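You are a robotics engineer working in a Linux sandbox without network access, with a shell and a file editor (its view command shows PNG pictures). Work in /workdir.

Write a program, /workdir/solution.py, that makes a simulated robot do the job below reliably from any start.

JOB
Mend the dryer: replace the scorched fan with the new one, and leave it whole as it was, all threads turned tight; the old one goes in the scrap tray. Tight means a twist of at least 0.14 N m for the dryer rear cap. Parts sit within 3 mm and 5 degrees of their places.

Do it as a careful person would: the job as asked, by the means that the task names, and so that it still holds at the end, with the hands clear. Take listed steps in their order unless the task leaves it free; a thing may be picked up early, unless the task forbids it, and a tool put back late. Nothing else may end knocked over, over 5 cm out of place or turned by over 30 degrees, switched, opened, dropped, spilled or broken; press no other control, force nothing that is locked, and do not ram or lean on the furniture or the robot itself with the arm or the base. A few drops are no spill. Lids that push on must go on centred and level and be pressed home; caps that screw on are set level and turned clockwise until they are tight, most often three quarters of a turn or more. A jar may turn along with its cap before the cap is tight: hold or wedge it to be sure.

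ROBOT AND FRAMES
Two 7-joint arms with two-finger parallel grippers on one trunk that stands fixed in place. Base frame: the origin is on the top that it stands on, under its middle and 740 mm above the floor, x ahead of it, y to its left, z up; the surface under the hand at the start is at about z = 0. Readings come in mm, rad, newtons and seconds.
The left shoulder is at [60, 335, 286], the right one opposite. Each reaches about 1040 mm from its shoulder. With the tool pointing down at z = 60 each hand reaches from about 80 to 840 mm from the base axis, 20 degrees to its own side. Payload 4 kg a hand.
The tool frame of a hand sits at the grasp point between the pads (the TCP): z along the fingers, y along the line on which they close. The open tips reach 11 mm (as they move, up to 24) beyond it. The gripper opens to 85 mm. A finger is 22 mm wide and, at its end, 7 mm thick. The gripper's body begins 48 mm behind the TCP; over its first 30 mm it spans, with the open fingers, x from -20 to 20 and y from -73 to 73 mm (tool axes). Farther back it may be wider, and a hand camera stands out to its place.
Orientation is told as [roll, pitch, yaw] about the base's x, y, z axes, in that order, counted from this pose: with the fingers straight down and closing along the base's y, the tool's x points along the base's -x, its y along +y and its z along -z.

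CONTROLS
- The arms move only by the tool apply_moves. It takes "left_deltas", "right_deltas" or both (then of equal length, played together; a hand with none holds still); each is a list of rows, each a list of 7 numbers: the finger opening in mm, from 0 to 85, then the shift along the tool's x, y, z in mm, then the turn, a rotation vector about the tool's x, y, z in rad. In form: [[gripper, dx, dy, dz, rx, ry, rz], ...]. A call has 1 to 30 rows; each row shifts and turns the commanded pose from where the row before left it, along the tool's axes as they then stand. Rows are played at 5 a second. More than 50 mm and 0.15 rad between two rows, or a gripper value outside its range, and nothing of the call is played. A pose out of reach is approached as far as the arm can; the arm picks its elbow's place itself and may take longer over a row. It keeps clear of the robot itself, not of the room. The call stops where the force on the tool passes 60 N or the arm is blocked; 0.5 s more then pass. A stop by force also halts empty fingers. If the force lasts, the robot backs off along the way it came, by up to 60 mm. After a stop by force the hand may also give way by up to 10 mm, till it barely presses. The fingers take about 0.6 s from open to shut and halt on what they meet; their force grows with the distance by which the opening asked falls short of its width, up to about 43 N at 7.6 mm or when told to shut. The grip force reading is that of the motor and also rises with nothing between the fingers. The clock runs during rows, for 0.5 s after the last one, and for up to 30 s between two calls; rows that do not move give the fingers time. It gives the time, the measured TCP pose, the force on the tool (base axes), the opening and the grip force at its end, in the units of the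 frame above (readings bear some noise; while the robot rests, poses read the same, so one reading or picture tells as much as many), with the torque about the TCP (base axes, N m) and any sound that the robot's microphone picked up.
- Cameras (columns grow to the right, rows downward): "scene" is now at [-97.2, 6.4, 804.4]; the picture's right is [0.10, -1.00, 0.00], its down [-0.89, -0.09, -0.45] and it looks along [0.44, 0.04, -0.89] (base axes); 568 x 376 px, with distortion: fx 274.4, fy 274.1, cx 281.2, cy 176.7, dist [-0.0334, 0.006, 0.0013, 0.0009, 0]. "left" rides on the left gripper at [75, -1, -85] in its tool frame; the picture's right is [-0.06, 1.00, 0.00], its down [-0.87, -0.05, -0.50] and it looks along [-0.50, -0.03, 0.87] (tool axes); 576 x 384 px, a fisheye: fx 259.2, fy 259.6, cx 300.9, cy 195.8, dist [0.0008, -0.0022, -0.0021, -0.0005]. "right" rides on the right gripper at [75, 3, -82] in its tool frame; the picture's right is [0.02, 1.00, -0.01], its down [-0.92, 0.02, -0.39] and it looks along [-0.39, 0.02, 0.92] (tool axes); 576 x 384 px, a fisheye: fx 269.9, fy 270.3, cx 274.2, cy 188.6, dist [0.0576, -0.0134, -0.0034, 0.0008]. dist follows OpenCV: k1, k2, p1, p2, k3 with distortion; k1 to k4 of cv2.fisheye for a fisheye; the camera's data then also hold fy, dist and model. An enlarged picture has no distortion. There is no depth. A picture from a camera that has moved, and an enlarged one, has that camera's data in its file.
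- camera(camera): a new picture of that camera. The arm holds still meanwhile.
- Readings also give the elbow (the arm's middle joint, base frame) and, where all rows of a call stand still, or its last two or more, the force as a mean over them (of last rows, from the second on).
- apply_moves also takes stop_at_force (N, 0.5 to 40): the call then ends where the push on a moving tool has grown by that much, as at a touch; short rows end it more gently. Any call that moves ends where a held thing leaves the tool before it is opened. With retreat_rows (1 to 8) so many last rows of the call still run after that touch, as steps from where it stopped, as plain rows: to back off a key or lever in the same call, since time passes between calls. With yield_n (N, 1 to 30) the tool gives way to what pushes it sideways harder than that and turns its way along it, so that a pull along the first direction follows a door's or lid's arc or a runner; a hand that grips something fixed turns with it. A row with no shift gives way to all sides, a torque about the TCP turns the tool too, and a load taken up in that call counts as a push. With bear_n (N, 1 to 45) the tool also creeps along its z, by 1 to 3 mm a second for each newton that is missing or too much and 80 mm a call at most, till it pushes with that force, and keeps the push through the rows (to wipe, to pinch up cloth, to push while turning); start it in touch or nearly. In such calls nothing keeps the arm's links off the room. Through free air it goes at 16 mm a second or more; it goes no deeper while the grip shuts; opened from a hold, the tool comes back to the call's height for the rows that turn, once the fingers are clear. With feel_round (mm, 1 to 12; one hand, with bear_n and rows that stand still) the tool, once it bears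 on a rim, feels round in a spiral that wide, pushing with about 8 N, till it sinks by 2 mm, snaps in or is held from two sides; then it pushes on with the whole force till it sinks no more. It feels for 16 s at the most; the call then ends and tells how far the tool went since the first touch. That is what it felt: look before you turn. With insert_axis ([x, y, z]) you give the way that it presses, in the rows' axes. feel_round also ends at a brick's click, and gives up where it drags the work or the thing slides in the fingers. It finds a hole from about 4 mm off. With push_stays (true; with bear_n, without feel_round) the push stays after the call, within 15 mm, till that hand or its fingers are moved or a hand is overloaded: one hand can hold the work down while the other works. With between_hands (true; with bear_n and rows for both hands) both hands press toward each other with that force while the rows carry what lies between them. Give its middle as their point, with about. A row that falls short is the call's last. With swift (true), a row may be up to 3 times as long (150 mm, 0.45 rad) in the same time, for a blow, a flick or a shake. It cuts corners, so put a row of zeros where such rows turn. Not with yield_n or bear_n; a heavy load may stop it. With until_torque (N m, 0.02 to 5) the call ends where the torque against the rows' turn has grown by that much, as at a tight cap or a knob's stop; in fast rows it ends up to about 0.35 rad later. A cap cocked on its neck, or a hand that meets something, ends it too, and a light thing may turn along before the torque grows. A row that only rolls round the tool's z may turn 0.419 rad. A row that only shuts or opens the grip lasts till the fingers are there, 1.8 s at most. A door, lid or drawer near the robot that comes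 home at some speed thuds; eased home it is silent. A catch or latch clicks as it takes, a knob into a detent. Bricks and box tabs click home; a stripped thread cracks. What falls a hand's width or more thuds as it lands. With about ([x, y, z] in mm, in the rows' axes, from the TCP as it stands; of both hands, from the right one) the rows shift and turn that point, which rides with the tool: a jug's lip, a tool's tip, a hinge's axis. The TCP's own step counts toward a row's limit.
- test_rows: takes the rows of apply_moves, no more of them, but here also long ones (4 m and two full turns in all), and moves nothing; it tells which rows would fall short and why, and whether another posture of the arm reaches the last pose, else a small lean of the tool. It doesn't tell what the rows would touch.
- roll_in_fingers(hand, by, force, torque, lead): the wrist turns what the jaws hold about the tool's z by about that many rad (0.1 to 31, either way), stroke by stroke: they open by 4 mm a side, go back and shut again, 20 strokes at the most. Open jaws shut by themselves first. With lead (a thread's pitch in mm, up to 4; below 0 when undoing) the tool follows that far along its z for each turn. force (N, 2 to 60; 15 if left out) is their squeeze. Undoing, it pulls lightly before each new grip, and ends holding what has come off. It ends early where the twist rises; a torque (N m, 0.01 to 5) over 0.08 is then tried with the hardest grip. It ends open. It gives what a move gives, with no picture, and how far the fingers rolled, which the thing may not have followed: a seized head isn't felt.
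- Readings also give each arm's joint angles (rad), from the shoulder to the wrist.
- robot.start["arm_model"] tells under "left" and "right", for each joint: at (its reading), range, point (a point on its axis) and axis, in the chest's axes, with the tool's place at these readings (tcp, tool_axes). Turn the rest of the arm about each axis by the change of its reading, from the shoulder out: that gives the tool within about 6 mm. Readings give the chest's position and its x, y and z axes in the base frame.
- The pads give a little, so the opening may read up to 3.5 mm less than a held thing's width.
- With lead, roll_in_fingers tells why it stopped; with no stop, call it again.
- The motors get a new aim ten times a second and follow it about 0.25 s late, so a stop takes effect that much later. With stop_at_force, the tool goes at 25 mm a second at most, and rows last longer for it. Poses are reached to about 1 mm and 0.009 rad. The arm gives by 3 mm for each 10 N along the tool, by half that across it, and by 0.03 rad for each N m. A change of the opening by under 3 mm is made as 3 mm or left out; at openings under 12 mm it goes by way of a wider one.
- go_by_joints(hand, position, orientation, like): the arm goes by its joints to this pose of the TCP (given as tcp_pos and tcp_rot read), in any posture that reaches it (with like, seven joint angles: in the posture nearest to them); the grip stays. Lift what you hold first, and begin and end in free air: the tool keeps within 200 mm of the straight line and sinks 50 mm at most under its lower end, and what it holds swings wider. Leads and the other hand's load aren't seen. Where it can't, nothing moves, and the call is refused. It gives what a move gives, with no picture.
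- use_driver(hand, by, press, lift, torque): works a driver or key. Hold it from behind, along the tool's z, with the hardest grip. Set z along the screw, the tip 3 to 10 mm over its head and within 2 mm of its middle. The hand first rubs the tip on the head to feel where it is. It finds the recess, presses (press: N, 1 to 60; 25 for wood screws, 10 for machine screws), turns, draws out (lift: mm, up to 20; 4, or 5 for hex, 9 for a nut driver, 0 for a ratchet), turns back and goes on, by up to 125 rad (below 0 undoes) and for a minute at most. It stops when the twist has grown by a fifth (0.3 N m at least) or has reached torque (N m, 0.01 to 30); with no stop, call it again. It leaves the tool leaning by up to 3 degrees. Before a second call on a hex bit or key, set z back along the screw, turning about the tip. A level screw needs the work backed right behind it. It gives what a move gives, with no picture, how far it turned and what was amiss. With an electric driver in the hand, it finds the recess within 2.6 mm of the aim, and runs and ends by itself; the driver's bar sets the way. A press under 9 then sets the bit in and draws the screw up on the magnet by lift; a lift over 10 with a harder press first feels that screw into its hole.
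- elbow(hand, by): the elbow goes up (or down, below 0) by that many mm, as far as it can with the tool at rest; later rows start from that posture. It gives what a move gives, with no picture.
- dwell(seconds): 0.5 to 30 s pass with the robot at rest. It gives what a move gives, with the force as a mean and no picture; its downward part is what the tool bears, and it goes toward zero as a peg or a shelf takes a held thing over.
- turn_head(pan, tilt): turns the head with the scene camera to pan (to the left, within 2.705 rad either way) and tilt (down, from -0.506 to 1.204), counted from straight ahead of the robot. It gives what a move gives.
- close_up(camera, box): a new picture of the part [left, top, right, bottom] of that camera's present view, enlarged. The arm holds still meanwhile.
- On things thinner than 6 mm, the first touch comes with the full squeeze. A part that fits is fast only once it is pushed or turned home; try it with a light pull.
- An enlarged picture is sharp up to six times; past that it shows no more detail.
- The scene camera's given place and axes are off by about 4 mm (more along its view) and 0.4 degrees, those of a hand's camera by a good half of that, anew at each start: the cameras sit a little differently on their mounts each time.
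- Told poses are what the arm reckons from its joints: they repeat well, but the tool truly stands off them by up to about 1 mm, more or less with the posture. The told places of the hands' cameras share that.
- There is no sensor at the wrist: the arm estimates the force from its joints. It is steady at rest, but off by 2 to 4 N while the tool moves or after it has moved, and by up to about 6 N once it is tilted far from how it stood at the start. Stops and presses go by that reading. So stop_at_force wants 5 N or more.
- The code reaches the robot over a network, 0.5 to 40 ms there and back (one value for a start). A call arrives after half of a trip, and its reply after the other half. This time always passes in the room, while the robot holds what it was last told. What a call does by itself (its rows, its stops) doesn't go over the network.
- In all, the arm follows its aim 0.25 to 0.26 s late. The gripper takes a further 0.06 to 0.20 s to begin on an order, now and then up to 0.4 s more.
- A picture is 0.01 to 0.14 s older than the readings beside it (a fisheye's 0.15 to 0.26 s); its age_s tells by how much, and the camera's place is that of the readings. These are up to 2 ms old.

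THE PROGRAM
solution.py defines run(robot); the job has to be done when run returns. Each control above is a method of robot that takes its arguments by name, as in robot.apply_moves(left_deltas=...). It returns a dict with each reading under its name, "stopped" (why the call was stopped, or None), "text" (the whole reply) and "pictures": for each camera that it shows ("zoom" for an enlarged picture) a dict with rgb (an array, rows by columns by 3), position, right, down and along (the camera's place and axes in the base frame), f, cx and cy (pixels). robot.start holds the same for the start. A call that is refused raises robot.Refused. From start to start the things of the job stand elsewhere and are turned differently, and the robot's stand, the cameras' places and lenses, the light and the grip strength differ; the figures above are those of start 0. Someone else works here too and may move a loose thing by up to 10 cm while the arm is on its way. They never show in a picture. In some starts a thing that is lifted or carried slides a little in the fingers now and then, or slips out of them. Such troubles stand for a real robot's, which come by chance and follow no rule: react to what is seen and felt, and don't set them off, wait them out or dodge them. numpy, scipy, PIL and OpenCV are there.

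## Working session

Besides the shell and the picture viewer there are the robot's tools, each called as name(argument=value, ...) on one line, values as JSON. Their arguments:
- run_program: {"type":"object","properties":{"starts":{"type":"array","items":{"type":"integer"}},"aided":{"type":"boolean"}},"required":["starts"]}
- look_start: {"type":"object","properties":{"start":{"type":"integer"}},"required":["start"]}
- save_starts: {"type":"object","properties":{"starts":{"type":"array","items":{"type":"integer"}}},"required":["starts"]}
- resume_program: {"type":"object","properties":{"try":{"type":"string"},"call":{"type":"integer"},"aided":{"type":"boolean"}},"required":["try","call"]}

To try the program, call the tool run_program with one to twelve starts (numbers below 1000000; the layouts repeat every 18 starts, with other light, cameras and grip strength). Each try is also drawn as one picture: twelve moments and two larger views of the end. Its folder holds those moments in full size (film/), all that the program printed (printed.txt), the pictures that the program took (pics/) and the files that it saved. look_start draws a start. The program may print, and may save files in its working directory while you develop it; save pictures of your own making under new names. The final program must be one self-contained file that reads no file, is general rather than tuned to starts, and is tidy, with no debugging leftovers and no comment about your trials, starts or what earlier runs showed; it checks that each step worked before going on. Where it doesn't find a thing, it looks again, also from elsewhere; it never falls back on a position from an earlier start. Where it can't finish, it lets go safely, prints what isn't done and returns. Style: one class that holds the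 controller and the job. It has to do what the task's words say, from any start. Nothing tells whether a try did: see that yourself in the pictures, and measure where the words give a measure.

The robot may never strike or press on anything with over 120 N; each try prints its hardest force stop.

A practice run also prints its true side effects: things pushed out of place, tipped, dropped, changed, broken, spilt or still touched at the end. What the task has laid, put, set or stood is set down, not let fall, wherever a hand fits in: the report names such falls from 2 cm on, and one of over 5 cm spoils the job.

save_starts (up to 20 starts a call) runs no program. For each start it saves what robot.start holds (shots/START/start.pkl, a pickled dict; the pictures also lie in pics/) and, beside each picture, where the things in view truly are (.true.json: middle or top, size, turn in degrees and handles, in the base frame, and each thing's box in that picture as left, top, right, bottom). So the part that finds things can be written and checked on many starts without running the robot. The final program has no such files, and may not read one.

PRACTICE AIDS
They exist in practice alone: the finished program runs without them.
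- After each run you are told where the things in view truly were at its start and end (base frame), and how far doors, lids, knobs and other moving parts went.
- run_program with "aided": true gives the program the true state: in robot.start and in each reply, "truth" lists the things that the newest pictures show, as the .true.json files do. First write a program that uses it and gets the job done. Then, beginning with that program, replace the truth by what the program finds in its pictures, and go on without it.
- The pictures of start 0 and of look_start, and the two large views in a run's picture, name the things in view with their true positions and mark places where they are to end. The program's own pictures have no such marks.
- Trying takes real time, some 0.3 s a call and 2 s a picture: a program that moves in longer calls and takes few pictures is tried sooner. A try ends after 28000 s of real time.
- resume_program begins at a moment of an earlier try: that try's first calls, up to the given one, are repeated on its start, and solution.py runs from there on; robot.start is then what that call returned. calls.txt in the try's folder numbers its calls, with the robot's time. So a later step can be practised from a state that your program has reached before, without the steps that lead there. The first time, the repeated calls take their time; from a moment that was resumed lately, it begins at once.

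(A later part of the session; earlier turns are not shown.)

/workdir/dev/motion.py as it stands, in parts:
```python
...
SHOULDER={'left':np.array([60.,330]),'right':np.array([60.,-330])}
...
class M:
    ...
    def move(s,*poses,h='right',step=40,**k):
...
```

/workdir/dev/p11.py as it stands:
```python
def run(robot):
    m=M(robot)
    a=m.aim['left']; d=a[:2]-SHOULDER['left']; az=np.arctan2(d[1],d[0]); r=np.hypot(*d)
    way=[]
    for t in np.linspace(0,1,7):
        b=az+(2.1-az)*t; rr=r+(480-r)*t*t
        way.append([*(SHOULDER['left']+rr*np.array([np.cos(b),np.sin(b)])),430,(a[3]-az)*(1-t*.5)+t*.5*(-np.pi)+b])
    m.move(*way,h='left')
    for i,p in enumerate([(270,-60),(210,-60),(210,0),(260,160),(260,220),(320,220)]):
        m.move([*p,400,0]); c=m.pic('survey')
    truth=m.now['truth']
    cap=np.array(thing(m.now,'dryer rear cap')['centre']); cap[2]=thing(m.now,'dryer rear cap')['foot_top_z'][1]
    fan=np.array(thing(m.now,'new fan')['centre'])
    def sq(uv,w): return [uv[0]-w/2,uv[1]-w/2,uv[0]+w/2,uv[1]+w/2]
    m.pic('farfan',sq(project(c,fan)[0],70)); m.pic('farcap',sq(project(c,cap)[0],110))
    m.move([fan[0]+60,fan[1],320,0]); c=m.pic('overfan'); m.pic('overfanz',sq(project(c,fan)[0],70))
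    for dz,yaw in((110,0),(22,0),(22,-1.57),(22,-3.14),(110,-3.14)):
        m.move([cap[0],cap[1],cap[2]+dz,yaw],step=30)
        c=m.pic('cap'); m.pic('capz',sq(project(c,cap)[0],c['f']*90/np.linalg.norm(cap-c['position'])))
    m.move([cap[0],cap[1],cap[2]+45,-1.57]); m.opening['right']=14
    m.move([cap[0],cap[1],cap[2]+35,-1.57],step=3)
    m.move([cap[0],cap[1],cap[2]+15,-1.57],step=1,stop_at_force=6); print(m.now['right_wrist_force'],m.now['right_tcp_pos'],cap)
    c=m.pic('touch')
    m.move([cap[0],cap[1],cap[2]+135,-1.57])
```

run_program(starts=[1,2,3], aided=true)

```text
start 1: the program crashed; ended at 17 s after 15 calls; force stops 0; side effects: none; picture: runs/013_start1/film.png
truly, at the start (base frame, mm): new fan middle [147.0, 246.0, 9.0], turned 141.0 degrees; dryer rear cap middle [196.0, 113.0, 172.0], turned -141.0 degrees; scrap tray top [121.0, -192.0, 3.0], turned -93.0 degrees; dryer repair leaflet middle [423.0, 322.0, 136.0], turned -90.0 degrees; comb nozzle box middle [470.0, -283.0, 48.0], turned -101.0 degrees
truly, at the end (base frame, mm): new fan middle [147.0, 246.0, 9.0], turned 141.0 degrees; dryer rear cap middle [196.0, 113.0, 172.0], turned -141.0 degrees; scrap tray top [121.0, -192.0, 3.0], turned -93.0 degrees; dryer repair leaflet middle [423.0, 322.0, 136.0], turned -90.0 degrees
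left [-182.33  744.34  430.     -2.57    0.      0.  ] err [ 0.5 -0.4 -0.4] [-0.005 -0.003 -0.002] [0.559, -0.524, 2.211, 0.942, 0.428, 1.845, 1.283] None []
right [270. -60. 400.   0.   0.   0.] err [ 0.4 -0.3 -0.4] [-0.002  0.     0.   ] [0.667, 0.075, -0.262, 1.487, 0.019, 1.581, 2.213] None []
right [210. -60. 400.   0.   0.   0.] err [ 0.2  0.1 -0.7] [-0.002 -0.    -0.004] [0.73, -0.005, -0.328, 1.569, 0.0, 1.576, 2.084] None []
right [210.   0. 400.   0.   0.   0.] err [ 0.8 -0.   0.2] [-0.002  0.002 -0.   ] [0.81, 0.134, -0.389, 1.428, 0.051, 1.588, 1.944] None []
right [260. 160. 400.   0.   0.   0.] err [-0.3 -0.3 -0.1] [-0.002 -0.001  0.   ] [1.038, 0.579, -0.346, 0.794, 0.192, 1.794, 1.852] None []
right [260. 220. 400.   0.   0.   0.] err [-0.1 -1.1  0.2] [-0.002  0.     0.   ] [1.159, 0.796, -0.314, 0.374, 0.244, 1.986, 1.857] None []
right [320. 220. 400.   0.   0.   0.] err [-20.2  -2.   -1.4] [-0.004  0.007 -0.005] [1.155, 0.852, -0.009, 0.241, 0.01, 2.04, 1.981] None ['right hand out of reach, approached as far as the arm can']
Traceback (most recent call last):
  File "solution.py", line 76, in run
    m.pic('farfan',sq(project(c,fan)[0],70)); m.pic('farcap',sq(project(c,cap)[0],110))
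    ~~~~~^^^^^^^^^^^^^^^^^^^^^^^^^^^^^^^^^^^
  File "solution.py", line 39, in pic
    r=s.robot.camera(camera='right') if box is None else s.robot.close_up(camera='right',box=[int(round(b)) for b in box])
                                                         ~~~~~~~~~~~~~~~~^^^^^^^^^^^^^^^^^^^^^^^^^^^^^^^^^^^^^^^^^^^^^^^^^
Refused: -4 is not a number from 0 to 384

start 2: the program ran to its end; ended at 34 s after 38 calls; force stops 0; side effects: none; picture: runs/013_start2/film.png
truly, at the start (base frame, mm): new fan middle [205.0, 290.0, 3.0], turned -54.0 degrees; dryer rear cap middle [214.0, 104.0, 172.0], turned -101.0 degrees; scrap tray top [88.0, -188.0, -3.0], turned -109.0 degrees; dryer repair leaflet middle [461.0, 210.0, 120.0], turned -112.0 degrees
truly, at the end (base frame, mm): new fan middle [205.0, 290.0, 3.0], turned -54.0 degrees; dryer rear cap middle [214.0, 104.0, 172.0], turned -101.0 degrees; scrap tray top [88.0, -188.0, -3.0], turned -109.0 degrees; dryer repair leaflet middle [461.0, 210.0, 120.0], turned -112.0 degrees

right [210. -60. 400.   0.   0.   0.] err [-1.2  0.2 -0.3] [ 0.     0.002 -0.003] [0.866, -0.01, -0.195, 1.573, 0.0, 1.578, 2.08] None []
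right [210.   0. 400.   0.   0.   0.] err [-0.3  0.5 -0.2] [ 0.    -0.002  0.001] [0.929, 0.127, -0.25, 1.429, 0.031, 1.592, 1.965] None []
right [260. 160. 400.   0.   0.   0.] err [-0.6  0.3 -0.1] [ 0.    -0.002  0.001] [1.093, 0.571, -0.213, 0.791, 0.117, 1.792, 1.894] None []
right [260. 220. 400.   0.   0.   0.] err [-0.3 -0.1  0.5] [0. 0. 0.] [1.183, 0.792, -0.194, 0.367, 0.15, 1.988, 1.881] None []
right [320. 220. 400.   0.   0.   0.] err [-20.9  -1.   -1.8] [-0.001  0.012  0.002] [1.154, 0.85, -0.009, 0.243, 0.0, 2.039, 1.981] None ['right hand out of reach, approached as far as the arm can']
right [265. 290. 320.   0.   0.   0.] err [ 1.9 -6.6  4.7] [-0.002 -0.002 -0.007] [1.246, 1.061, 0.002, 0.035, 0.005, 2.044, 1.897] None ['right hand out of reach, approached as far as the arm can']
right [214. 104. 304.   0.   0.   0.] err [ 1.  -0.7 -0.2] [-0.002  0.003 -0.   ] [1.201, 0.37, -0.031, 1.41, 0.01, 1.358, 1.906] None []
right [214. 104. 216.   0.   0.   0.] err [ 1.3  0.5 -1.1] [-0.002  0.     0.002] [1.187, 0.447, -0.054, 1.592, 0.024, 1.105, 1.894] None []
right [214.   104.   216.    -1.57   0.     0.  ] err [ 1.4  0.6 -1. ] [0.004 0.003 0.005] [1.436, 0.449, 0.318, 1.602, -0.159, 1.114, 0.497] None []
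right [214.   104.   216.    -3.14   0.     0.  ] err [ 0.9  0.4 -0.3] [-0.002 -0.002  0.003] [1.691, 0.503, 0.712, 1.609, -0.353, 1.164, -0.899] None []
right [214.   104.   304.    -3.14   0.     0.  ] err [ 0.9  0.2 -0.3] [0.002 0.003 0.002] [1.695, 0.419, 0.723, 1.428, -0.279, 1.396, -0.965] None []
right [214.   104.   239.    -1.57   0.     0.  ] err [ 1.4 -0.1 -0.2] [ 0.003 -0.     0.004] [1.461, 0.428, 0.353, 1.559, -0.159, 1.185, 0.497] None []
right [214.   104.   229.    -1.57   0.     0.  ] err [ 1.2  0.5 -0.5] [ 0.003 -0.     0.004] [1.457, 0.438, 0.347, 1.576, -0.162, 1.157, 0.499] None []
right [214.   104.   209.    -1.57   0.     0.  ] err [1.3 0.3 9.1] [ 0.003 -0.     0.004] [1.454, 0.449, 0.34, 1.595, -0.166, 1.127, 0.503] stopped in row 15 (right hand): the force on the tool changed by as much as was asked; the commanded pose now lies on the row's line, as far along as the tool got []
[0.9, 0.3, 1.0] [215.3, 104.3, 218.1] [214. 104. 194.]
right [214.   104.   329.    -1.57   0.     0.  ] err [-0.9 -0.4  0. ] [ 0.003  0.005 -0.007] [1.452, 0.358, 0.33, 1.358, -0.11, 1.436, 0.447] None []

start 3: the program ran to its end; ended at 37 s after 39 calls; force stops 0; side effects: none; picture: runs/013_start3/film.png
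truly, at the start (base frame, mm): new fan middle [260.0, 313.0, 4.0], turned -155.0 degrees; dryer rear cap middle [347.0, 173.0, 160.0], turned 24.0 degrees; scrap tray top [262.0, -104.0, -2.0], turned -111.0 degrees; dryer repair leaflet middle [579.0, 433.0, 128.0], turned -91.0 degrees; scrap tray middle [262.0, -104.0, 8.0], turned -111.0 degrees
truly, at the end (base frame, mm): new fan middle [260.0, 313.0, 4.0], turned -155.0 degrees; dryer rear cap middle [347.0, 173.0, 160.0], turned 24.0 degrees; scrap tray top [262.0, -104.0, -2.0], turned -111.0 degrees; dryer repair leaflet middle [579.0, 433.0, 128.0], turned -91.0 degrees; scrap tray middle [262.0, -104.0, 8.0], turned -111.0 degrees
 -60. 400.   0.   0.   0.] err [ 0.7  0.1 -0.1] [ 0.     0.    -0.004] [0.922, -0.01, -0.136, 1.571, 0.002, 1.578, 2.086] None []
right [210.   0. 400.   0.   0.   0.] err [ 0.6  0.3 -0.2] [ 0.    -0.003  0.   ] [0.979, 0.126, -0.188, 1.428, 0.024, 1.592, 1.976] None []
right [260. 160. 400.   0.   0.   0.] err [ 0.1 -0.8  0.8] [0. 0. 0.] [1.114, 0.56, -0.157, 0.799, 0.086, 1.785, 1.913] None []
right [260. 220. 400.   0.   0.   0.] err [-0.5 -0.4 -0.1] [ 0.002 -0.002 -0.   ] [1.194, 0.789, -0.141, 0.372, 0.11, 1.984, 1.894] None []
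right [320. 220. 400.   0.   0.   0.] err [-20.1  -1.9  -0.9] [ 0.001  0.003 -0.002] [1.154, 0.871, -0.021, 0.195, 0.017, 2.07, 1.984] None ['right hand out of reach, approached as far as the arm can']
right [320. 313. 320.   0.   0.   0.] err [-18.  -80.4  64.5] [ 0.002  0.009 -0.009] [1.162, 0.913, -0.017, 0.157, 0.021, 2.059, 1.979] None ['right hand out of reach, approached as far as the arm can']
right [347. 173. 290.   0.   0.   0.] err [ 0.2  0.7 -1.2] [-0.002  0.005  0.002] [1.025, 0.684, -0.054, 0.934, 0.03, 1.522, 2.073] None []
right [347. 173. 202.   0.   0.   0.] err [-0.4  1.9 -0.8] [-0.002  0.005  0.002] [1.03, 0.724, -0.04, 1.138, 0.023, 1.276, 2.073] None []
right [347.   173.   202.    -1.57   0.     0.  ] err [-0.6  1.6 -0.8] [-0.006  0.005  0.001] [1.22, 0.733, 0.344, 1.15, -0.241, 1.293, 0.674] None []
right [347.   173.   202.    -3.14   0.     0.  ] err [-0.4  1.5 -0.8] [-0.002  0.003  0.007] [1.37, 0.784, 0.681, 1.155, -0.48, 1.356, -0.738] None []
right [347.   173.   290.    -3.14   0.     0.  ] err [ 0.1  1.1 -0.8] [0.002 0.005 0.005] [1.344, 0.733, 0.71, 0.949, -0.459, 1.59, -0.782] None []
right [347.   173.   225.    -1.57   0.     0.  ] err [-0.1  1.  -0.9] [-0.001  0.002 -0.   ] [1.215, 0.717, 0.342, 1.103, -0.229, 1.356, 0.668] None []
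right [347.   173.   215.    -1.57   0.     0.  ] err [-0.7  1.5 -1.3] [-0.001  0.005  0.005] [1.23, 0.726, 0.374, 1.127, -0.258, 1.33, 0.689] None []
right [347.   173.   195.    -1.57   0.     0.  ] err [-0.3  1.5  9.7] [-0.001  0.005  0.005] [1.229, 0.731, 0.368, 1.143, -0.258, 1.307, 0.689] stopped in row 14 (right hand): the force on the tool changed by as much as was asked; the commanded pose now lies on the row's line, as far along as the tool got []
[-0.8, -0.2, 2.9] [346.7, 174.5, 204.7] [347. 173. 180.]
right [347.   173.   315.    -1.57   0.     0.  ] err [-0.6 -0.1  0. ] [ 0.     0.    -0.002] [1.199, 0.686, 0.358, 0.864, -0.222, 1.621, 0.642] None []
```

```bash
cd /workdir && cat >> dev/motion.py <<'EOF'
def eased(x,y,z,yaw,near=280,far=700):
    d=np.array([x,y])-SHOULDER['right']; r=np.hypot(*d); d/=r
    t=np.linspace(-0.7,0.7,281); L=np.hypot(r+309*np.sin(t),z+309*np.cos(t)-286)
    t=t[np.argmin(np.abs(t)+np.maximum(0,np.maximum(near-L,L-far)))]
    return np.array([x,y,z,yaw,-d[1]*t,d[0]*t])
def sq(uv,w):
    u=np.clip(uv[0],w/2,576-w/2); v=np.clip(uv[1],w/2,384-w/2); return [u-w/2,v-w/2,u+w/2,v+w/2]
EOF
python3 - <<'EOF'
s=open('/workdir/dev/p11.py').read()
s=s.replace("[(270,-60),(210,-60),(210,0),(260,160),(260,220),(320,220)]","[(240,-80),(180,-80),(180,-20),(190,190),(250,190),(250,130)]")
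s=s.replace("m.move([*p,400,0])","m.move(eased(*p,380,0))")
s=s.replace("    def sq(uv,w): return [uv[0]-w/2,uv[1]-w/2,uv[0]+w/2,uv[1]+w/2]\n","")
s=s.replace("m.move([fan[0]+60,fan[1],320,0])","m.move(eased(max(fan[0]+20,200),min(fan[1],230),340,0))")
s=s.replace("        m.move([cap[0],cap[1],cap[2]+dz,yaw],step=30)","        m.move(eased(cap[0],cap[1],cap[2]+dz,yaw),step=30)")
s=s.replace("    m.move([cap[0],cap[1],cap[2]+135,-1.57])","    m.move(eased(cap[0],cap[1],cap[2]+135,-1.57)); print(' '*3000)")
open('/workdir/dev/p11.py','w').write(s)
EOF
cat dev/motion.py dev/p11.py > solution.py
```

```text
(no output)
```

run_program(starts=[0,1,2,3,4,5,6,7,8], aided=true)

```text
start 0: the program ran to its end; ended at 32 s after 38 calls; force stops 0; side effects: none; picture: runs/014_start0/film.png
truly, at the start (base frame, mm): new fan middle [89.0, 195.0, 10.0], turned 41.0 degrees; dryer rear cap middle [190.0, 160.0, 169.0], turned -154.0 degrees; scrap tray top [96.0, -143.0, 4.0], turned -101.0 degrees; dryer repair leaflet middle [406.0, 378.0, 131.0], turned -89.0 degrees
truly, at the end (base frame, mm): new fan middle [89.0, 195.0, 10.0], turned 41.0 degrees; dryer rear cap middle [190.0, 160.0, 169.0], turned -154.0 degrees; scrap tray top [96.0, -143.0, 4.0], turned -101.0 degrees; dryer repair leaflet middle [406.0, 378.0, 131.0], turned -89.0 degrees; scrap tray middle [96.0, -143.0, 13.0], turned -101.0 degrees

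start 1: the program ran to its end; ended at 40 s after 39 calls; force stops 0; side effects: none; picture: runs/014_start1/film.png
truly, at the start (base frame, mm): new fan middle [147.0, 246.0, 9.0], turned 141.0 degrees; dryer rear cap middle [196.0, 113.0, 172.0], turned -141.0 degrees; scrap tray top [121.0, -192.0, 3.0], turned -93.0 degrees; dryer repair leaflet middle [423.0, 322.0, 136.0], turned -90.0 degrees; comb nozzle box middle [470.0, -283.0, 48.0], turned -101.0 degrees
truly, at the end (base frame, mm): new fan middle [147.0, 246.0, 9.0], turned 141.0 degrees; dryer rear cap middle [196.0, 113.0, 172.0], turned -141.0 degrees; scrap tray top [121.0, -192.0, 3.0], turned -93.0 degrees; dryer repair leaflet middle [423.0, 322.0, 136.0], turned -90.0 degrees; scrap tray middle [121.0, -192.0, 12.0], turned -93.0 degrees

start 2: the program ran to its end; ended at 36 s after 38 calls; force stops 0; side effects: none; picture: runs/014_start2/film.png
truly, at the start (base frame, mm): new fan middle [205.0, 290.0, 3.0], turned -54.0 degrees; dryer rear cap middle [214.0, 104.0, 172.0], turned -101.0 degrees; scrap tray top [88.0, -188.0, -3.0], turned -109.0 degrees; dryer repair leaflet middle [461.0, 210.0, 120.0], turned -112.0 degrees
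truly, at the end (base frame, mm): new fan middle [205.0, 290.0, 3.0], turned -54.0 degrees; dryer rear cap middle [214.0, 104.0, 172.0], turned -101.0 degrees; scrap tray top [88.0, -188.0, -3.0], turned -109.0 degrees; dryer repair leaflet middle [461.0, 210.0, 120.0], turned -112.0 degrees

start 3: the program ran to its end; ended at 35 s after 39 calls; force stops 0; side effects: none; picture: runs/014_start3/film.png
truly, at the start (base frame, mm): new fan middle [260.0, 313.0, 4.0], turned -155.0 degrees; dryer rear cap middle [347.0, 173.0, 160.0], turned 24.0 degrees; scrap tray top [262.0, -104.0, -2.0], turned -111.0 degrees; dryer repair leaflet middle [579.0, 433.0, 128.0], turned -91.0 degrees; scrap tray middle [262.0, -104.0, 8.0], turned -111.0 degrees
truly, at the end (base frame, mm): new fan middle [260.0, 313.0, 4.0], turned -155.0 degrees; dryer rear cap middle [347.0, 173.0, 160.0], turned 24.0 degrees; scrap tray top [262.0, -104.0, -2.0], turned -111.0 degrees; dryer repair leaflet middle [579.0, 433.0, 128.0], turned -91.0 degrees; scrap tray middle [262.0, -104.0, 8.0], turned -111.0 degrees

start 4: the program ran to its end; ended at 37 s after 39 calls; force stops 0; side effects: none; picture: runs/014_start4/film.png
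truly, at the start (base frame, mm): new fan middle [197.0, 270.0, 10.0], turned 51.0 degrees; dryer rear cap middle [148.0, 99.0, 179.0], turned -176.0 degrees; scrap tray top [66.0, -180.0, 3.0], turned -90.0 degrees; dryer repair leaflet middle [396.0, 392.0, 136.0], turned -104.0 degrees
truly, at the end (base frame, mm): new fan middle [197.0, 270.0, 10.0], turned 51.0 degrees; dryer rear cap middle [148.0, 99.0, 179.0], turned -176.0 degrees; scrap tray top [66.0, -180.0, 3.0], turned -90.0 degrees; scrap tray middle [66.0, -180.0, 13.0], turned -90.0 degrees

start 5: the program ran to its end; ended at 34 s after 38 calls; force stops 0; side effects: none; picture: runs/014_start5/film.png
truly, at the start (base frame, mm): new fan middle [209.0, 254.0, 8.0], turned -76.0 degrees; dryer rear cap middle [286.0, 139.0, 162.0], turned -52.0 degrees; scrap tray top [195.0, -137.0, 2.0], turned -87.0 degrees; dryer repair leaflet middle [496.0, 461.0, 133.0], turned -107.0 degrees
truly, at the end (base frame, mm): new fan middle [209.0, 254.0, 8.0], turned -76.0 degrees; dryer rear cap middle [286.0, 139.0, 162.0], turned -52.0 degrees; scrap tray top [195.0, -137.0, 2.0], turned -87.0 degrees; scrap tray middle [195.0, -137.0, 12.0], turned -87.0 degrees; dryer repair leaflet middle [496.0, 461.0, 133.0], turned -107.0 degrees

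start 6: the program ran to its end; ended at 37 s after 39 calls; force stops 0; side effects: none; picture: runs/014_start6/film.png
truly, at the start (base frame, mm): new fan middle [413.0, 197.0, 3.0], turned 104.0 degrees; dryer rear cap middle [308.0, 96.0, 167.0], turned -126.0 degrees; scrap tray top [82.0, -127.0, -3.0], turned -127.0 degrees; dryer repair leaflet middle [628.0, 158.0, 131.0], turned -124.0 degrees
truly, at the end (base frame, mm): new fan middle [413.0, 197.0, 3.0], turned 104.0 degrees; dryer rear cap middle [308.0, 96.0, 167.0], turned -126.0 degrees; scrap tray top [82.0, -127.0, -3.0], turned -127.0 degrees; dryer repair leaflet middle [628.0, 158.0, 131.0], turned -124.0 degrees

start 7: the program ran to its end; ended at 40 s after 39 calls; force stops 0; side effects: none; picture: runs/014_start7/film.png
truly, at the start (base frame, mm): new fan middle [139.0, 197.0, 3.0], turned 61.0 degrees; dryer rear cap middle [186.0, 91.0, 163.0], turned -83.0 degrees; scrap tray top [161.0, -222.0, -3.0], turned -76.0 degrees; dryer repair leaflet middle [348.0, 302.0, 120.0], turned -89.0 degrees; comb nozzle box middle [515.0, -314.0, 30.0], turned 46.0 degrees; diffuser nozzle box middle [511.0, -429.0, 68.0], turned -32.0 degrees
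truly, at the end (base frame, mm): new fan middle [139.0, 197.0, 3.0], turned 61.0 degrees; dryer rear cap middle [186.0, 91.0, 163.0], turned -83.0 degrees; scrap tray top [161.0, -222.0, -3.0], turned -76.0 degrees; dryer repair leaflet middle [348.0, 302.0, 120.0], turned -89.0 degrees; scrap tray middle [161.0, -222.0, 7.0], turned -76.0 degrees

start 8: the program ran to its end; ended at 33 s after 38 calls; force stops 0; side effects: none; picture: runs/014_start8/film.png
truly, at the start (base frame, mm): new fan middle [176.0, 302.0, 8.0], turned -58.0 degrees; dryer rear cap middle [206.0, 140.0, 182.0], turned -96.0 degrees; scrap tray top [123.0, -158.0, 2.0], turned -95.0 degrees; dryer repair leaflet middle [458.0, 303.0, 141.0], turned -103.0 degrees
truly, at the end (base frame, mm): new fan middle [176.0, 302.0, 8.0], turned -58.0 degrees; dryer rear cap middle [206.0, 140.0, 182.0], turned -96.0 degrees; scrap tray top [123.0, -158.0, 2.0], turned -95.0 degrees; dryer repair leaflet middle [458.0, 303.0, 141.0], turned -103.0 degrees
```

run_program(starts=[9,10,11,12,13,14,15,16,17], aided=true)

```text
start 9: the program ran to its end; ended at 36 s after 39 calls; force stops 0; side effects: none; picture: runs/015_start9/film.png
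truly, at the start (base frame, mm): new fan middle [358.0, 101.0, 9.0], turned 80.0 degrees; dryer rear cap middle [269.0, 27.0, 172.0], turned -123.0 degrees; scrap tray top [34.0, -183.0, 3.0], turned -124.0 degrees; dryer repair leaflet middle [550.0, 69.0, 130.0], turned -125.0 degrees; comb nozzle box middle [288.0, -460.0, 53.0], turned -137.0 degrees
truly, at the end (base frame, mm): new fan middle [358.0, 101.0, 9.0], turned 80.0 degrees; dryer rear cap middle [269.0, 27.0, 172.0], turned -123.0 degrees; scrap tray top [34.0, -183.0, 3.0], turned -124.0 degrees; dryer repair leaflet middle [550.0, 69.0, 130.0], turned -125.0 degrees

start 10: the program ran to its end; ended at 33 s after 38 calls; force stops 0; side effects: none; picture: runs/015_start10/film.png
truly, at the start (base frame, mm): new fan middle [154.0, 109.0, 2.0], turned -133.0 degrees; dryer rear cap middle [204.0, 205.0, 158.0], turned -82.0 degrees; scrap tray top [188.0, -84.0, -4.0], turned -79.0 degrees; dryer repair leaflet middle [285.0, 555.0, 130.0], turned -92.0 degrees; comb nozzle box middle [541.0, -142.0, 45.0], turned -101.0 degrees; scrap tray middle [188.0, -84.0, 6.0], turned -79.0 degrees
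truly, at the end (base frame, mm): new fan middle [154.0, 109.0, 2.0], turned -133.0 degrees; dryer rear cap middle [204.0, 205.0, 158.0], turned -82.0 degrees; scrap tray top [188.0, -84.0, -4.0], turned -79.0 degrees; scrap tray middle [188.0, -84.0, 6.0], turned -79.0 degrees; dryer repair leaflet middle [285.0, 555.0, 130.0], turned -92.0 degrees

start 11: the program ran to its end; ended at 35 s after 38 calls; force stops 0; side effects: none; picture: runs/015_start11/film.png
truly, at the start (base frame, mm): new fan middle [222.0, 340.0, 1.0], turned 43.0 degrees; dryer rear cap middle [283.0, 235.0, 174.0], turned 101.0 degrees; scrap tray top [274.0, -81.0, -5.0], turned -78.0 degrees; dryer repair leaflet middle [494.0, 451.0, 120.0], turned -80.0 degrees; scrap tray middle [274.0, -81.0, 5.0], turned -78.0 degrees; comb nozzle box middle [620.0, -168.0, 16.0], turned -64.0 degrees
truly, at the end (base frame, mm): new fan middle [222.0, 340.0, 1.0], turned 43.0 degrees; dryer rear cap middle [283.0, 235.0, 174.0], turned 101.0 degrees; scrap tray top [274.0, -81.0, -5.0], turned -78.0 degrees; dryer repair leaflet middle [494.0, 451.0, 120.0], turned -80.0 degrees

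start 12: the program ran to its end; ended at 42 s after 39 calls; force stops 0; side effects: none; picture: runs/015_start12/film.png
truly, at the start (base frame, mm): new fan middle [137.0, -53.0, 4.0], turned -143.0 degrees; dryer rear cap middle [167.0, 136.0, 168.0], turned -85.0 degrees; scrap tray top [148.0, -172.0, -3.0], turned -85.0 degrees; comb nozzle box middle [472.0, -266.0, 48.0], turned -57.0 degrees; dryer repair leaflet middle [344.0, 407.0, 121.0], turned -99.0 degrees
truly, at the end (base frame, mm): new fan middle [137.0, -53.0, 4.0], turned -143.0 degrees; dryer rear cap middle [167.0, 136.0, 168.0], turned -85.0 degrees; scrap tray top [148.0, -172.0, -3.0], turned -85.0 degrees; dryer repair leaflet middle [344.0, 407.0, 121.0], turned -99.0 degrees; scrap tray middle [148.0, -172.0, 7.0], turned -85.0 degrees

start 13: the program ran to its end; ended at 36 s after 39 calls; force stops 0; side effects: none; picture: runs/015_start13/film.png
truly, at the start (base frame, mm): new fan middle [217.0, 108.0, 3.0], turned 32.0 degrees; dryer rear cap middle [312.0, 147.0, 164.0], turned 46.0 degrees; scrap tray top [222.0, -160.0, -3.0], turned -107.0 degrees; dryer repair leaflet middle [462.0, 441.0, 136.0], turned -82.0 degrees; scrap tray middle [222.0, -160.0, 6.0], turned -107.0 degrees
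truly, at the end (base frame, mm): new fan middle [217.0, 108.0, 3.0], turned 32.0 degrees; dryer rear cap middle [312.0, 147.0, 164.0], turned 46.0 degrees; scrap tray top [222.0, -160.0, -3.0], turned -107.0 degrees; dryer repair leaflet middle [462.0, 441.0, 136.0], turned -82.0 degrees

start 14: the program ran to its end; ended at 38 s after 39 calls; force stops 0; side effects: none; picture: runs/015_start14/film.png
truly, at the start (base frame, mm): new fan middle [357.0, 135.0, 7.0], turned -119.0 degrees; dryer rear cap middle [259.0, 26.0, 181.0], turned -129.0 degrees; scrap tray top [30.0, -180.0, 0.0], turned -118.0 degrees
truly, at the end (base frame, mm): new fan middle [357.0, 135.0, 7.0], turned -119.0 degrees; dryer rear cap middle [259.0, 26.0, 181.0], turned -129.0 degrees; scrap tray top [30.0, -180.0, 0.0], turned -118.0 degrees; dryer repair leaflet middle [618.0, 111.0, 131.0], turned -125.0 degrees

start 15: the program ran to its end; ended at 35 s after 39 calls; force stops 0; side effects: none; picture: runs/015_start15/film.png
truly, at the start (base frame, mm): new fan middle [252.0, 133.0, 7.0], turned -63.0 degrees; dryer rear cap middle [205.0, 9.0, 166.0], turned 163.0 degrees; scrap tray top [6.0, -192.0, 1.0], turned -113.0 degrees; dryer repair leaflet middle [505.0, 93.0, 120.0], turned -119.0 degrees; comb nozzle box middle [215.0, -485.0, 44.0], turned -166.0 degrees
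truly, at the end (base frame, mm): new fan middle [252.0, 133.0, 7.0], turned -63.0 degrees; dryer rear cap middle [205.0, 9.0, 166.0], turned 164.0 degrees; scrap tray top [6.0, -192.0, 1.0], turned -113.0 degrees; dryer repair leaflet middle [505.0, 93.0, 120.0], turned -119.0 degrees; scrap tray middle [6.0, -192.0, 11.0], turned -113.0 degrees

start 16: the program ran to its end; ended at 40 s after 39 calls; force stops 0; side effects: none; picture: runs/015_start16/film.png
truly, at the start (base frame, mm): new fan middle [414.0, 125.0, 6.0], turned 126.0 degrees; dryer rear cap middle [311.0, 73.0, 164.0], turned 41.0 degrees; scrap tray top [90.0, -103.0, 0.0], turned -145.0 degrees; dryer repair leaflet middle [620.0, 51.0, 123.0], turned -134.0 degrees
truly, at the end (base frame, mm): new fan middle [414.0, 125.0, 6.0], turned 126.0 degrees; dryer rear cap middle [311.0, 73.0, 164.0], turned 41.0 degrees; scrap tray top [90.0, -103.0, 0.0], turned -145.0 degrees; dryer repair leaflet middle [620.0, 51.0, 123.0], turned -134.0 degrees; scrap tray middle [90.0, -103.0, 10.0], turned -145.0 degrees

start 17: the program ran to its end; ended at 39 s after 39 calls; force stops 0; side effects: none; picture: runs/015_start17/film.png
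truly, at the start (base frame, mm): new fan middle [271.0, 199.0, 7.0], turned 27.0 degrees; dryer rear cap middle [191.0, 93.0, 159.0], turned -77.0 degrees; scrap tray top [191.0, -235.0, 2.0], turned -88.0 degrees; comb nozzle box middle [542.0, -280.0, 33.0], turned -146.0 degrees; scrap tray middle [191.0, -235.0, 12.0], turned -88.0 degrees; dryer repair leaflet middle [292.0, 481.0, 126.0], turned -68.0 degrees
truly, at the end (base frame, mm): new fan middle [271.0, 199.0, 7.0], turned 27.0 degrees; dryer rear cap middle [191.0, 93.0, 159.0], turned -77.0 degrees; scrap tray top [191.0, -235.0, 2.0], turned -88.0 degrees
```

```bash
cd /workdir && ls && ls dev && cat dev/motion.py && cat dev/p11.py && cat dev/lay.py && ls runs/014_start0
```

```text
dev
pics
runs
shots
solution.py
start0
v
base.py
lay.py
motion.py
p1.py
p10.py
p11.py
p2.py
p3.py
p4.py
p5.py
p6.py
p7.py
p8.py
p9.py
sheet.py
import numpy as np, cv2, pickle
from scipy.spatial.transform import Rotation
DOWN=np.diag([-1.,1,-1])
SHOULDER={'left':np.array([60.,330]),'right':np.array([60.,-330])}
def attitude(yaw,lean=(0,0)):
    return Rotation.from_rotvec([lean[0],lean[1],0]).as_matrix()@Rotation.from_rotvec([0,0,yaw]).as_matrix()@DOWN
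class M:
    def __init__(s,robot):
        s.robot=robot; s.now=robot.start; s.aim={}; s.opening={}; s.n=0
        for h in SHOULDER:
            s.aim[h]=s.measured(h); s.opening[h]=min(85.,s.now[h+'_grip_width'])
    def frame(s,h='right'):
        return np.array(s.now[h+'_tcp_pos'],float),Rotation.from_euler('xyz',s.now[h+'_tcp_rot']).as_matrix()@DOWN
    def measured(s,h):
        p,R=s.frame(h); ax=np.cross([0,0,-1.],R[:,2]); n=np.linalg.norm(ax)
        lean=ax/max(n,1e-9)*np.arctan2(n,-R[2,2])
        Z=Rotation.from_rotvec(-lean).as_matrix()@R@DOWN; yaw=np.arctan2(Z[1,0],Z[0,0])
        d=p[:2]-SHOULDER[h]; q7=s.now[h+'_joint angles'][6]*(1 if h=='right' else -1)
        near=q7-np.pi+np.arctan2(d[1],d[0]); yaw+=2*np.pi*np.round((near-yaw)/2/np.pi)
        return np.r_[p,yaw,lean[:2]]
    def rows(s,a,b,g,step=40,turn=0.14):
        n=int(max(1,np.ceil(np.linalg.norm(b[:3]-a[:3])/step),np.ceil((abs(b[3]-a[3])+np.linalg.norm(b[4:]-a[4:]))/turn)))
        out=[]
        for i in range(n):
            u,v=a+(b-a)*i/n,a+(b-a)*(i+1)/n; Ru,Rv=attitude(u[3],u[4:]),attitude(v[3],v[4:])
            out.append([float(g),*(Ru.T@(v[:3]-u[:3])).tolist(),*Rotation.from_matrix(Ru.T@Rv).as_rotvec().tolist()])
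        return out
    def move(s,*poses,h='right',step=40,**k):
        rows=[];a=s.aim[h]
        for b in poses:
            b=np.r_[b,np.zeros(6-len(b))]; rows+=s.rows(a,b,s.opening[h],step); a=b
        for i in range(0,len(rows),30):
            s.now=s.robot.apply_moves(**{h+'_deltas':rows[i:i+30]},**k)
            if s.now['stopped']: break
        m=s.measured(h); e=m-a
        s.aim[h]=a if np.abs(e[:3]).max()<3 and np.abs(e[3:]).max()<0.03 else m
        print(h,np.round(a,2),'err',np.round(e[:3],1),np.round(e[3:],3),s.now[h+'_joint angles'],s.now['stopped'],[k for k in s.now if 'reach' in k])
    def pic(s,name,box=None):
        r=s.robot.camera(camera='right') if box is None else s.robot.close_up(camera='right',box=[int(round(b)) for b in box])
        c=r['pictures']['right' if box is None else 'zoom']
        pickle.dump(dict(cam=c,frame=s.frame(),truth=r.get('truth'),width=s.now['right_grip_width']),open(f'{s.n:02d}_{name}.pkl','wb')); s.n+=1
        return c
def project(c,P):
    P=np.atleast_2d(np.array(P,float))-c['position']
    x,y,z=P@c['right'],P@c['down'],P@c['along']
    d=c.get('dist'); fy=c.get('fy',c['f'])
    if c.get('model')=='fisheye':
        r=np.hypot(x,y)+1e-9; t=np.arctan2(r,z); td=t*(1+d[0]*t**2+d[1]*t**4+d[2]*t**6+d[3]*t**8)
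        a,b=x/r*td,y/r*td
    else:
        a,b=x/z,y/z
        if d is not None:
            r2=a*a+b*b; k=1+d[0]*r2+d[1]*r2**2+d[4]*r2**3
            a,b=a*k+2*d[2]*a*b+d[3]*(r2+2*a*a), b*k+d[2]*(r2+2*b*b)+2*d[3]*a*b
    return np.stack([a*c['f']+c['cx'],b*fy+c['cy']],-1)
def box(uv,w): return [uv[0]-w/2,uv[1]-w/3,uv[0]+w/2,uv[1]+w/3]
def thing(r,name):
    t=r['truth']
    if isinstance(t,dict): t=t.get('things',t)
    for a in t:
        if a['name']==name: return a
def eased(x,y,z,yaw,near=280,far=700):
    d=np.array([x,y])-SHOULDER['right']; r=np.hypot(*d); d/=r
    t=np.linspace(-0.7,0.7,281); L=np.hypot(r+309*np.sin(t),z+309*np.cos(t)-286)
    t=t[np.argmin(np.abs(t)+np.maximum(0,np.maximum(near-L,L-far)))]
    return np.array([x,y,z,yaw,-d[1]*t,d[0]*t])
def sq(uv,w):
    u=np.clip(uv[0],w/2,576-w/2); v=np.clip(uv[1],w/2,384-w/2); return [u-w/2,v-w/2,u+w/2,v+w/2]
def run(robot):
    m=M(robot)
    a=m.aim['left']; d=a[:2]-SHOULDER['left']; az=np.arctan2(d[1],d[0]); r=np.hypot(*d)
    way=[]
    for t in np.linspace(0,1,7):
        b=az+(2.1-az)*t; rr=r+(480-r)*t*t
        way.append([*(SHOULDER['left']+rr*np.array([np.cos(b),np.sin(b)])),430,(a[3]-az)*(1-t*.5)+t*.5*(-np.pi)+b])
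    m.move(*way,h='left')
    for i,p in enumerate([(240,-80),(180,-80),(180,-20),(190,190),(250,190),(250,130)]):
        m.move(eased(*p,380,0)); c=m.pic('survey')
    truth=m.now['truth']
    cap=np.array(thing(m.now,'dryer rear cap')['centre']); cap[2]=thing(m.now,'dryer rear cap')['foot_top_z'][1]
    fan=np.array(thing(m.now,'new fan')['centre'])
    m.pic('farfan',sq(project(c,fan)[0],70)); m.pic('farcap',sq(project(c,cap)[0],110))
    m.move(eased(max(fan[0]+20,200),min(fan[1],230),340,0)); c=m.pic('overfan'); m.pic('overfanz',sq(project(c,fan)[0],70))
    for dz,yaw in((110,0),(22,0),(22,-1.57),(22,-3.14),(110,-3.14)):
        m.move(eased(cap[0],cap[1],cap[2]+dz,yaw),step=30)
        c=m.pic('cap'); m.pic('capz',sq(project(c,cap)[0],c['f']*90/np.linalg.norm(cap-c['position'])))
    m.move([cap[0],cap[1],cap[2]+45,-1.57]); m.opening['right']=14
    m.move([cap[0],cap[1],cap[2]+35,-1.57],step=3)
    m.move([cap[0],cap[1],cap[2]+15,-1.57],step=1,stop_at_force=6); print(m.now['right_wrist_force'],m.now['right_tcp_pos'],cap)
    c=m.pic('touch')
    m.move(eased(cap[0],cap[1],cap[2]+135,-1.57)); print(' '*3000)
import json, glob, numpy as np
def layouts():
    L={}
    for f in glob.glob('/workdir/shots/*/pics/*.true.json'):
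        s=int(f.split('/')[3])%18
        for t in json.load(open(f))['things']:
            L.setdefault(s,{})[t['name']+('_top' if 'top' in t else '')]=t
    return L
if __name__=='__main__':
    L=layouts()
    import cv2
    ims=[]
    for s in range(18):
        l=L[s]; f=np.array(l['new fan']['centre'][:2]); c=np.array(l['dryer rear cap']['centre'][:2]); t=np.array(l['scrap tray_top']['top'][:2]); lf=l['dryer repair leaflet']
        a=np.radians(lf['yaw']); u=np.array([np.cos(a),np.sin(a)]); v=np.array([-u[1],u[0]]); o=np.array(lf['centre'][:2])-v*lf['size'][1]/2+u*lf['size'][0]/2
        cp=l['dryer rear cap']; z0=l['new fan']['foot_top_z'][0]
        print(s,'fan-dryer %.0f az %.0f'%(np.linalg.norm(f-c),np.degrees(np.arctan2(*(f-c)[::-1]))),'fan@leaf',np.round([(f-o)@u,(f-o)@v]),'dryer@leaf',np.round([(c-o)@u,(c-o)@v]),'fan-L %.0f fan-R %.0f dry-L %.0f dry-R %.0f tray-R %.0f tray-0 %.0f'%tuple(np.linalg.norm(x) for x in (f-[60,330],f-[60,-330],c-[60,330],c-[60,-330],t-[60,-330],t)), 'D',cp['size'][0],'top',cp['foot_top_z'][1]-z0)
        im=np.full((360,400,3),255,np.uint8)
        P=lambda p:(int(200-(p[1]-80)/3.2),int(300-p[0]/3.2))
        for n,th in l.items():
            ce=np.array(th.get('centre',th.get('top'))[:2]); a=np.radians(th['yaw']); u=np.array([np.cos(a),np.sin(a)]); v=np.array([-u[1],u[0]])
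            if 'fan' in n or 'cap' in n: cv2.circle(im,P(ce),int(th['size'][0]/6.4),(0,150,0) if 'fan' in n else (200,0,200),-1)
            else: cv2.polylines(im,[np.array([P(ce+u*th['size'][0]*i/2+v*th['size'][1]*j/2) for i,j in((1,1),(1,-1),(-1,-1),(-1,1))])],True,(0,0,255) if 'tray' in n else (90,90,90),1)
        for b in ([60,330],[60,-330],[0,0]): cv2.circle(im,P(b),17,(0,0,0),1)
        cv2.putText(im,str(s),(5,20),0,0.7,(0,0,0),2); im[0]=0; im[:,0]=0; ims.append(im[30:350])
        cv2.putText(ims[-1],str(s),(5,20),0,0.7,(0,0,0),2)
    ims+=[ims[0]*0]*2
    cv2.imwrite('v/a.png',np.vstack([np.hstack(ims[i:i+5]) for i in range(0,20,5)]))
00_survey.pkl
01_survey.pkl
02_survey.pkl
03_survey.pkl
04_survey.pkl
05_survey.pkl
06_farfan.pkl
07_farcap.pkl
08_overfan.pkl
09_overfanz.pkl
10_cap.pkl
11_capz.pkl
12_cap.pkl
13_capz.pkl
14_cap.pkl
15_capz.pkl
16_cap.pkl
17_capz.pkl
18_cap.pkl
19_capz.pkl
20_touch.pkl
calls.txt
film
film.png
pics
printed.txt
solution.py
```

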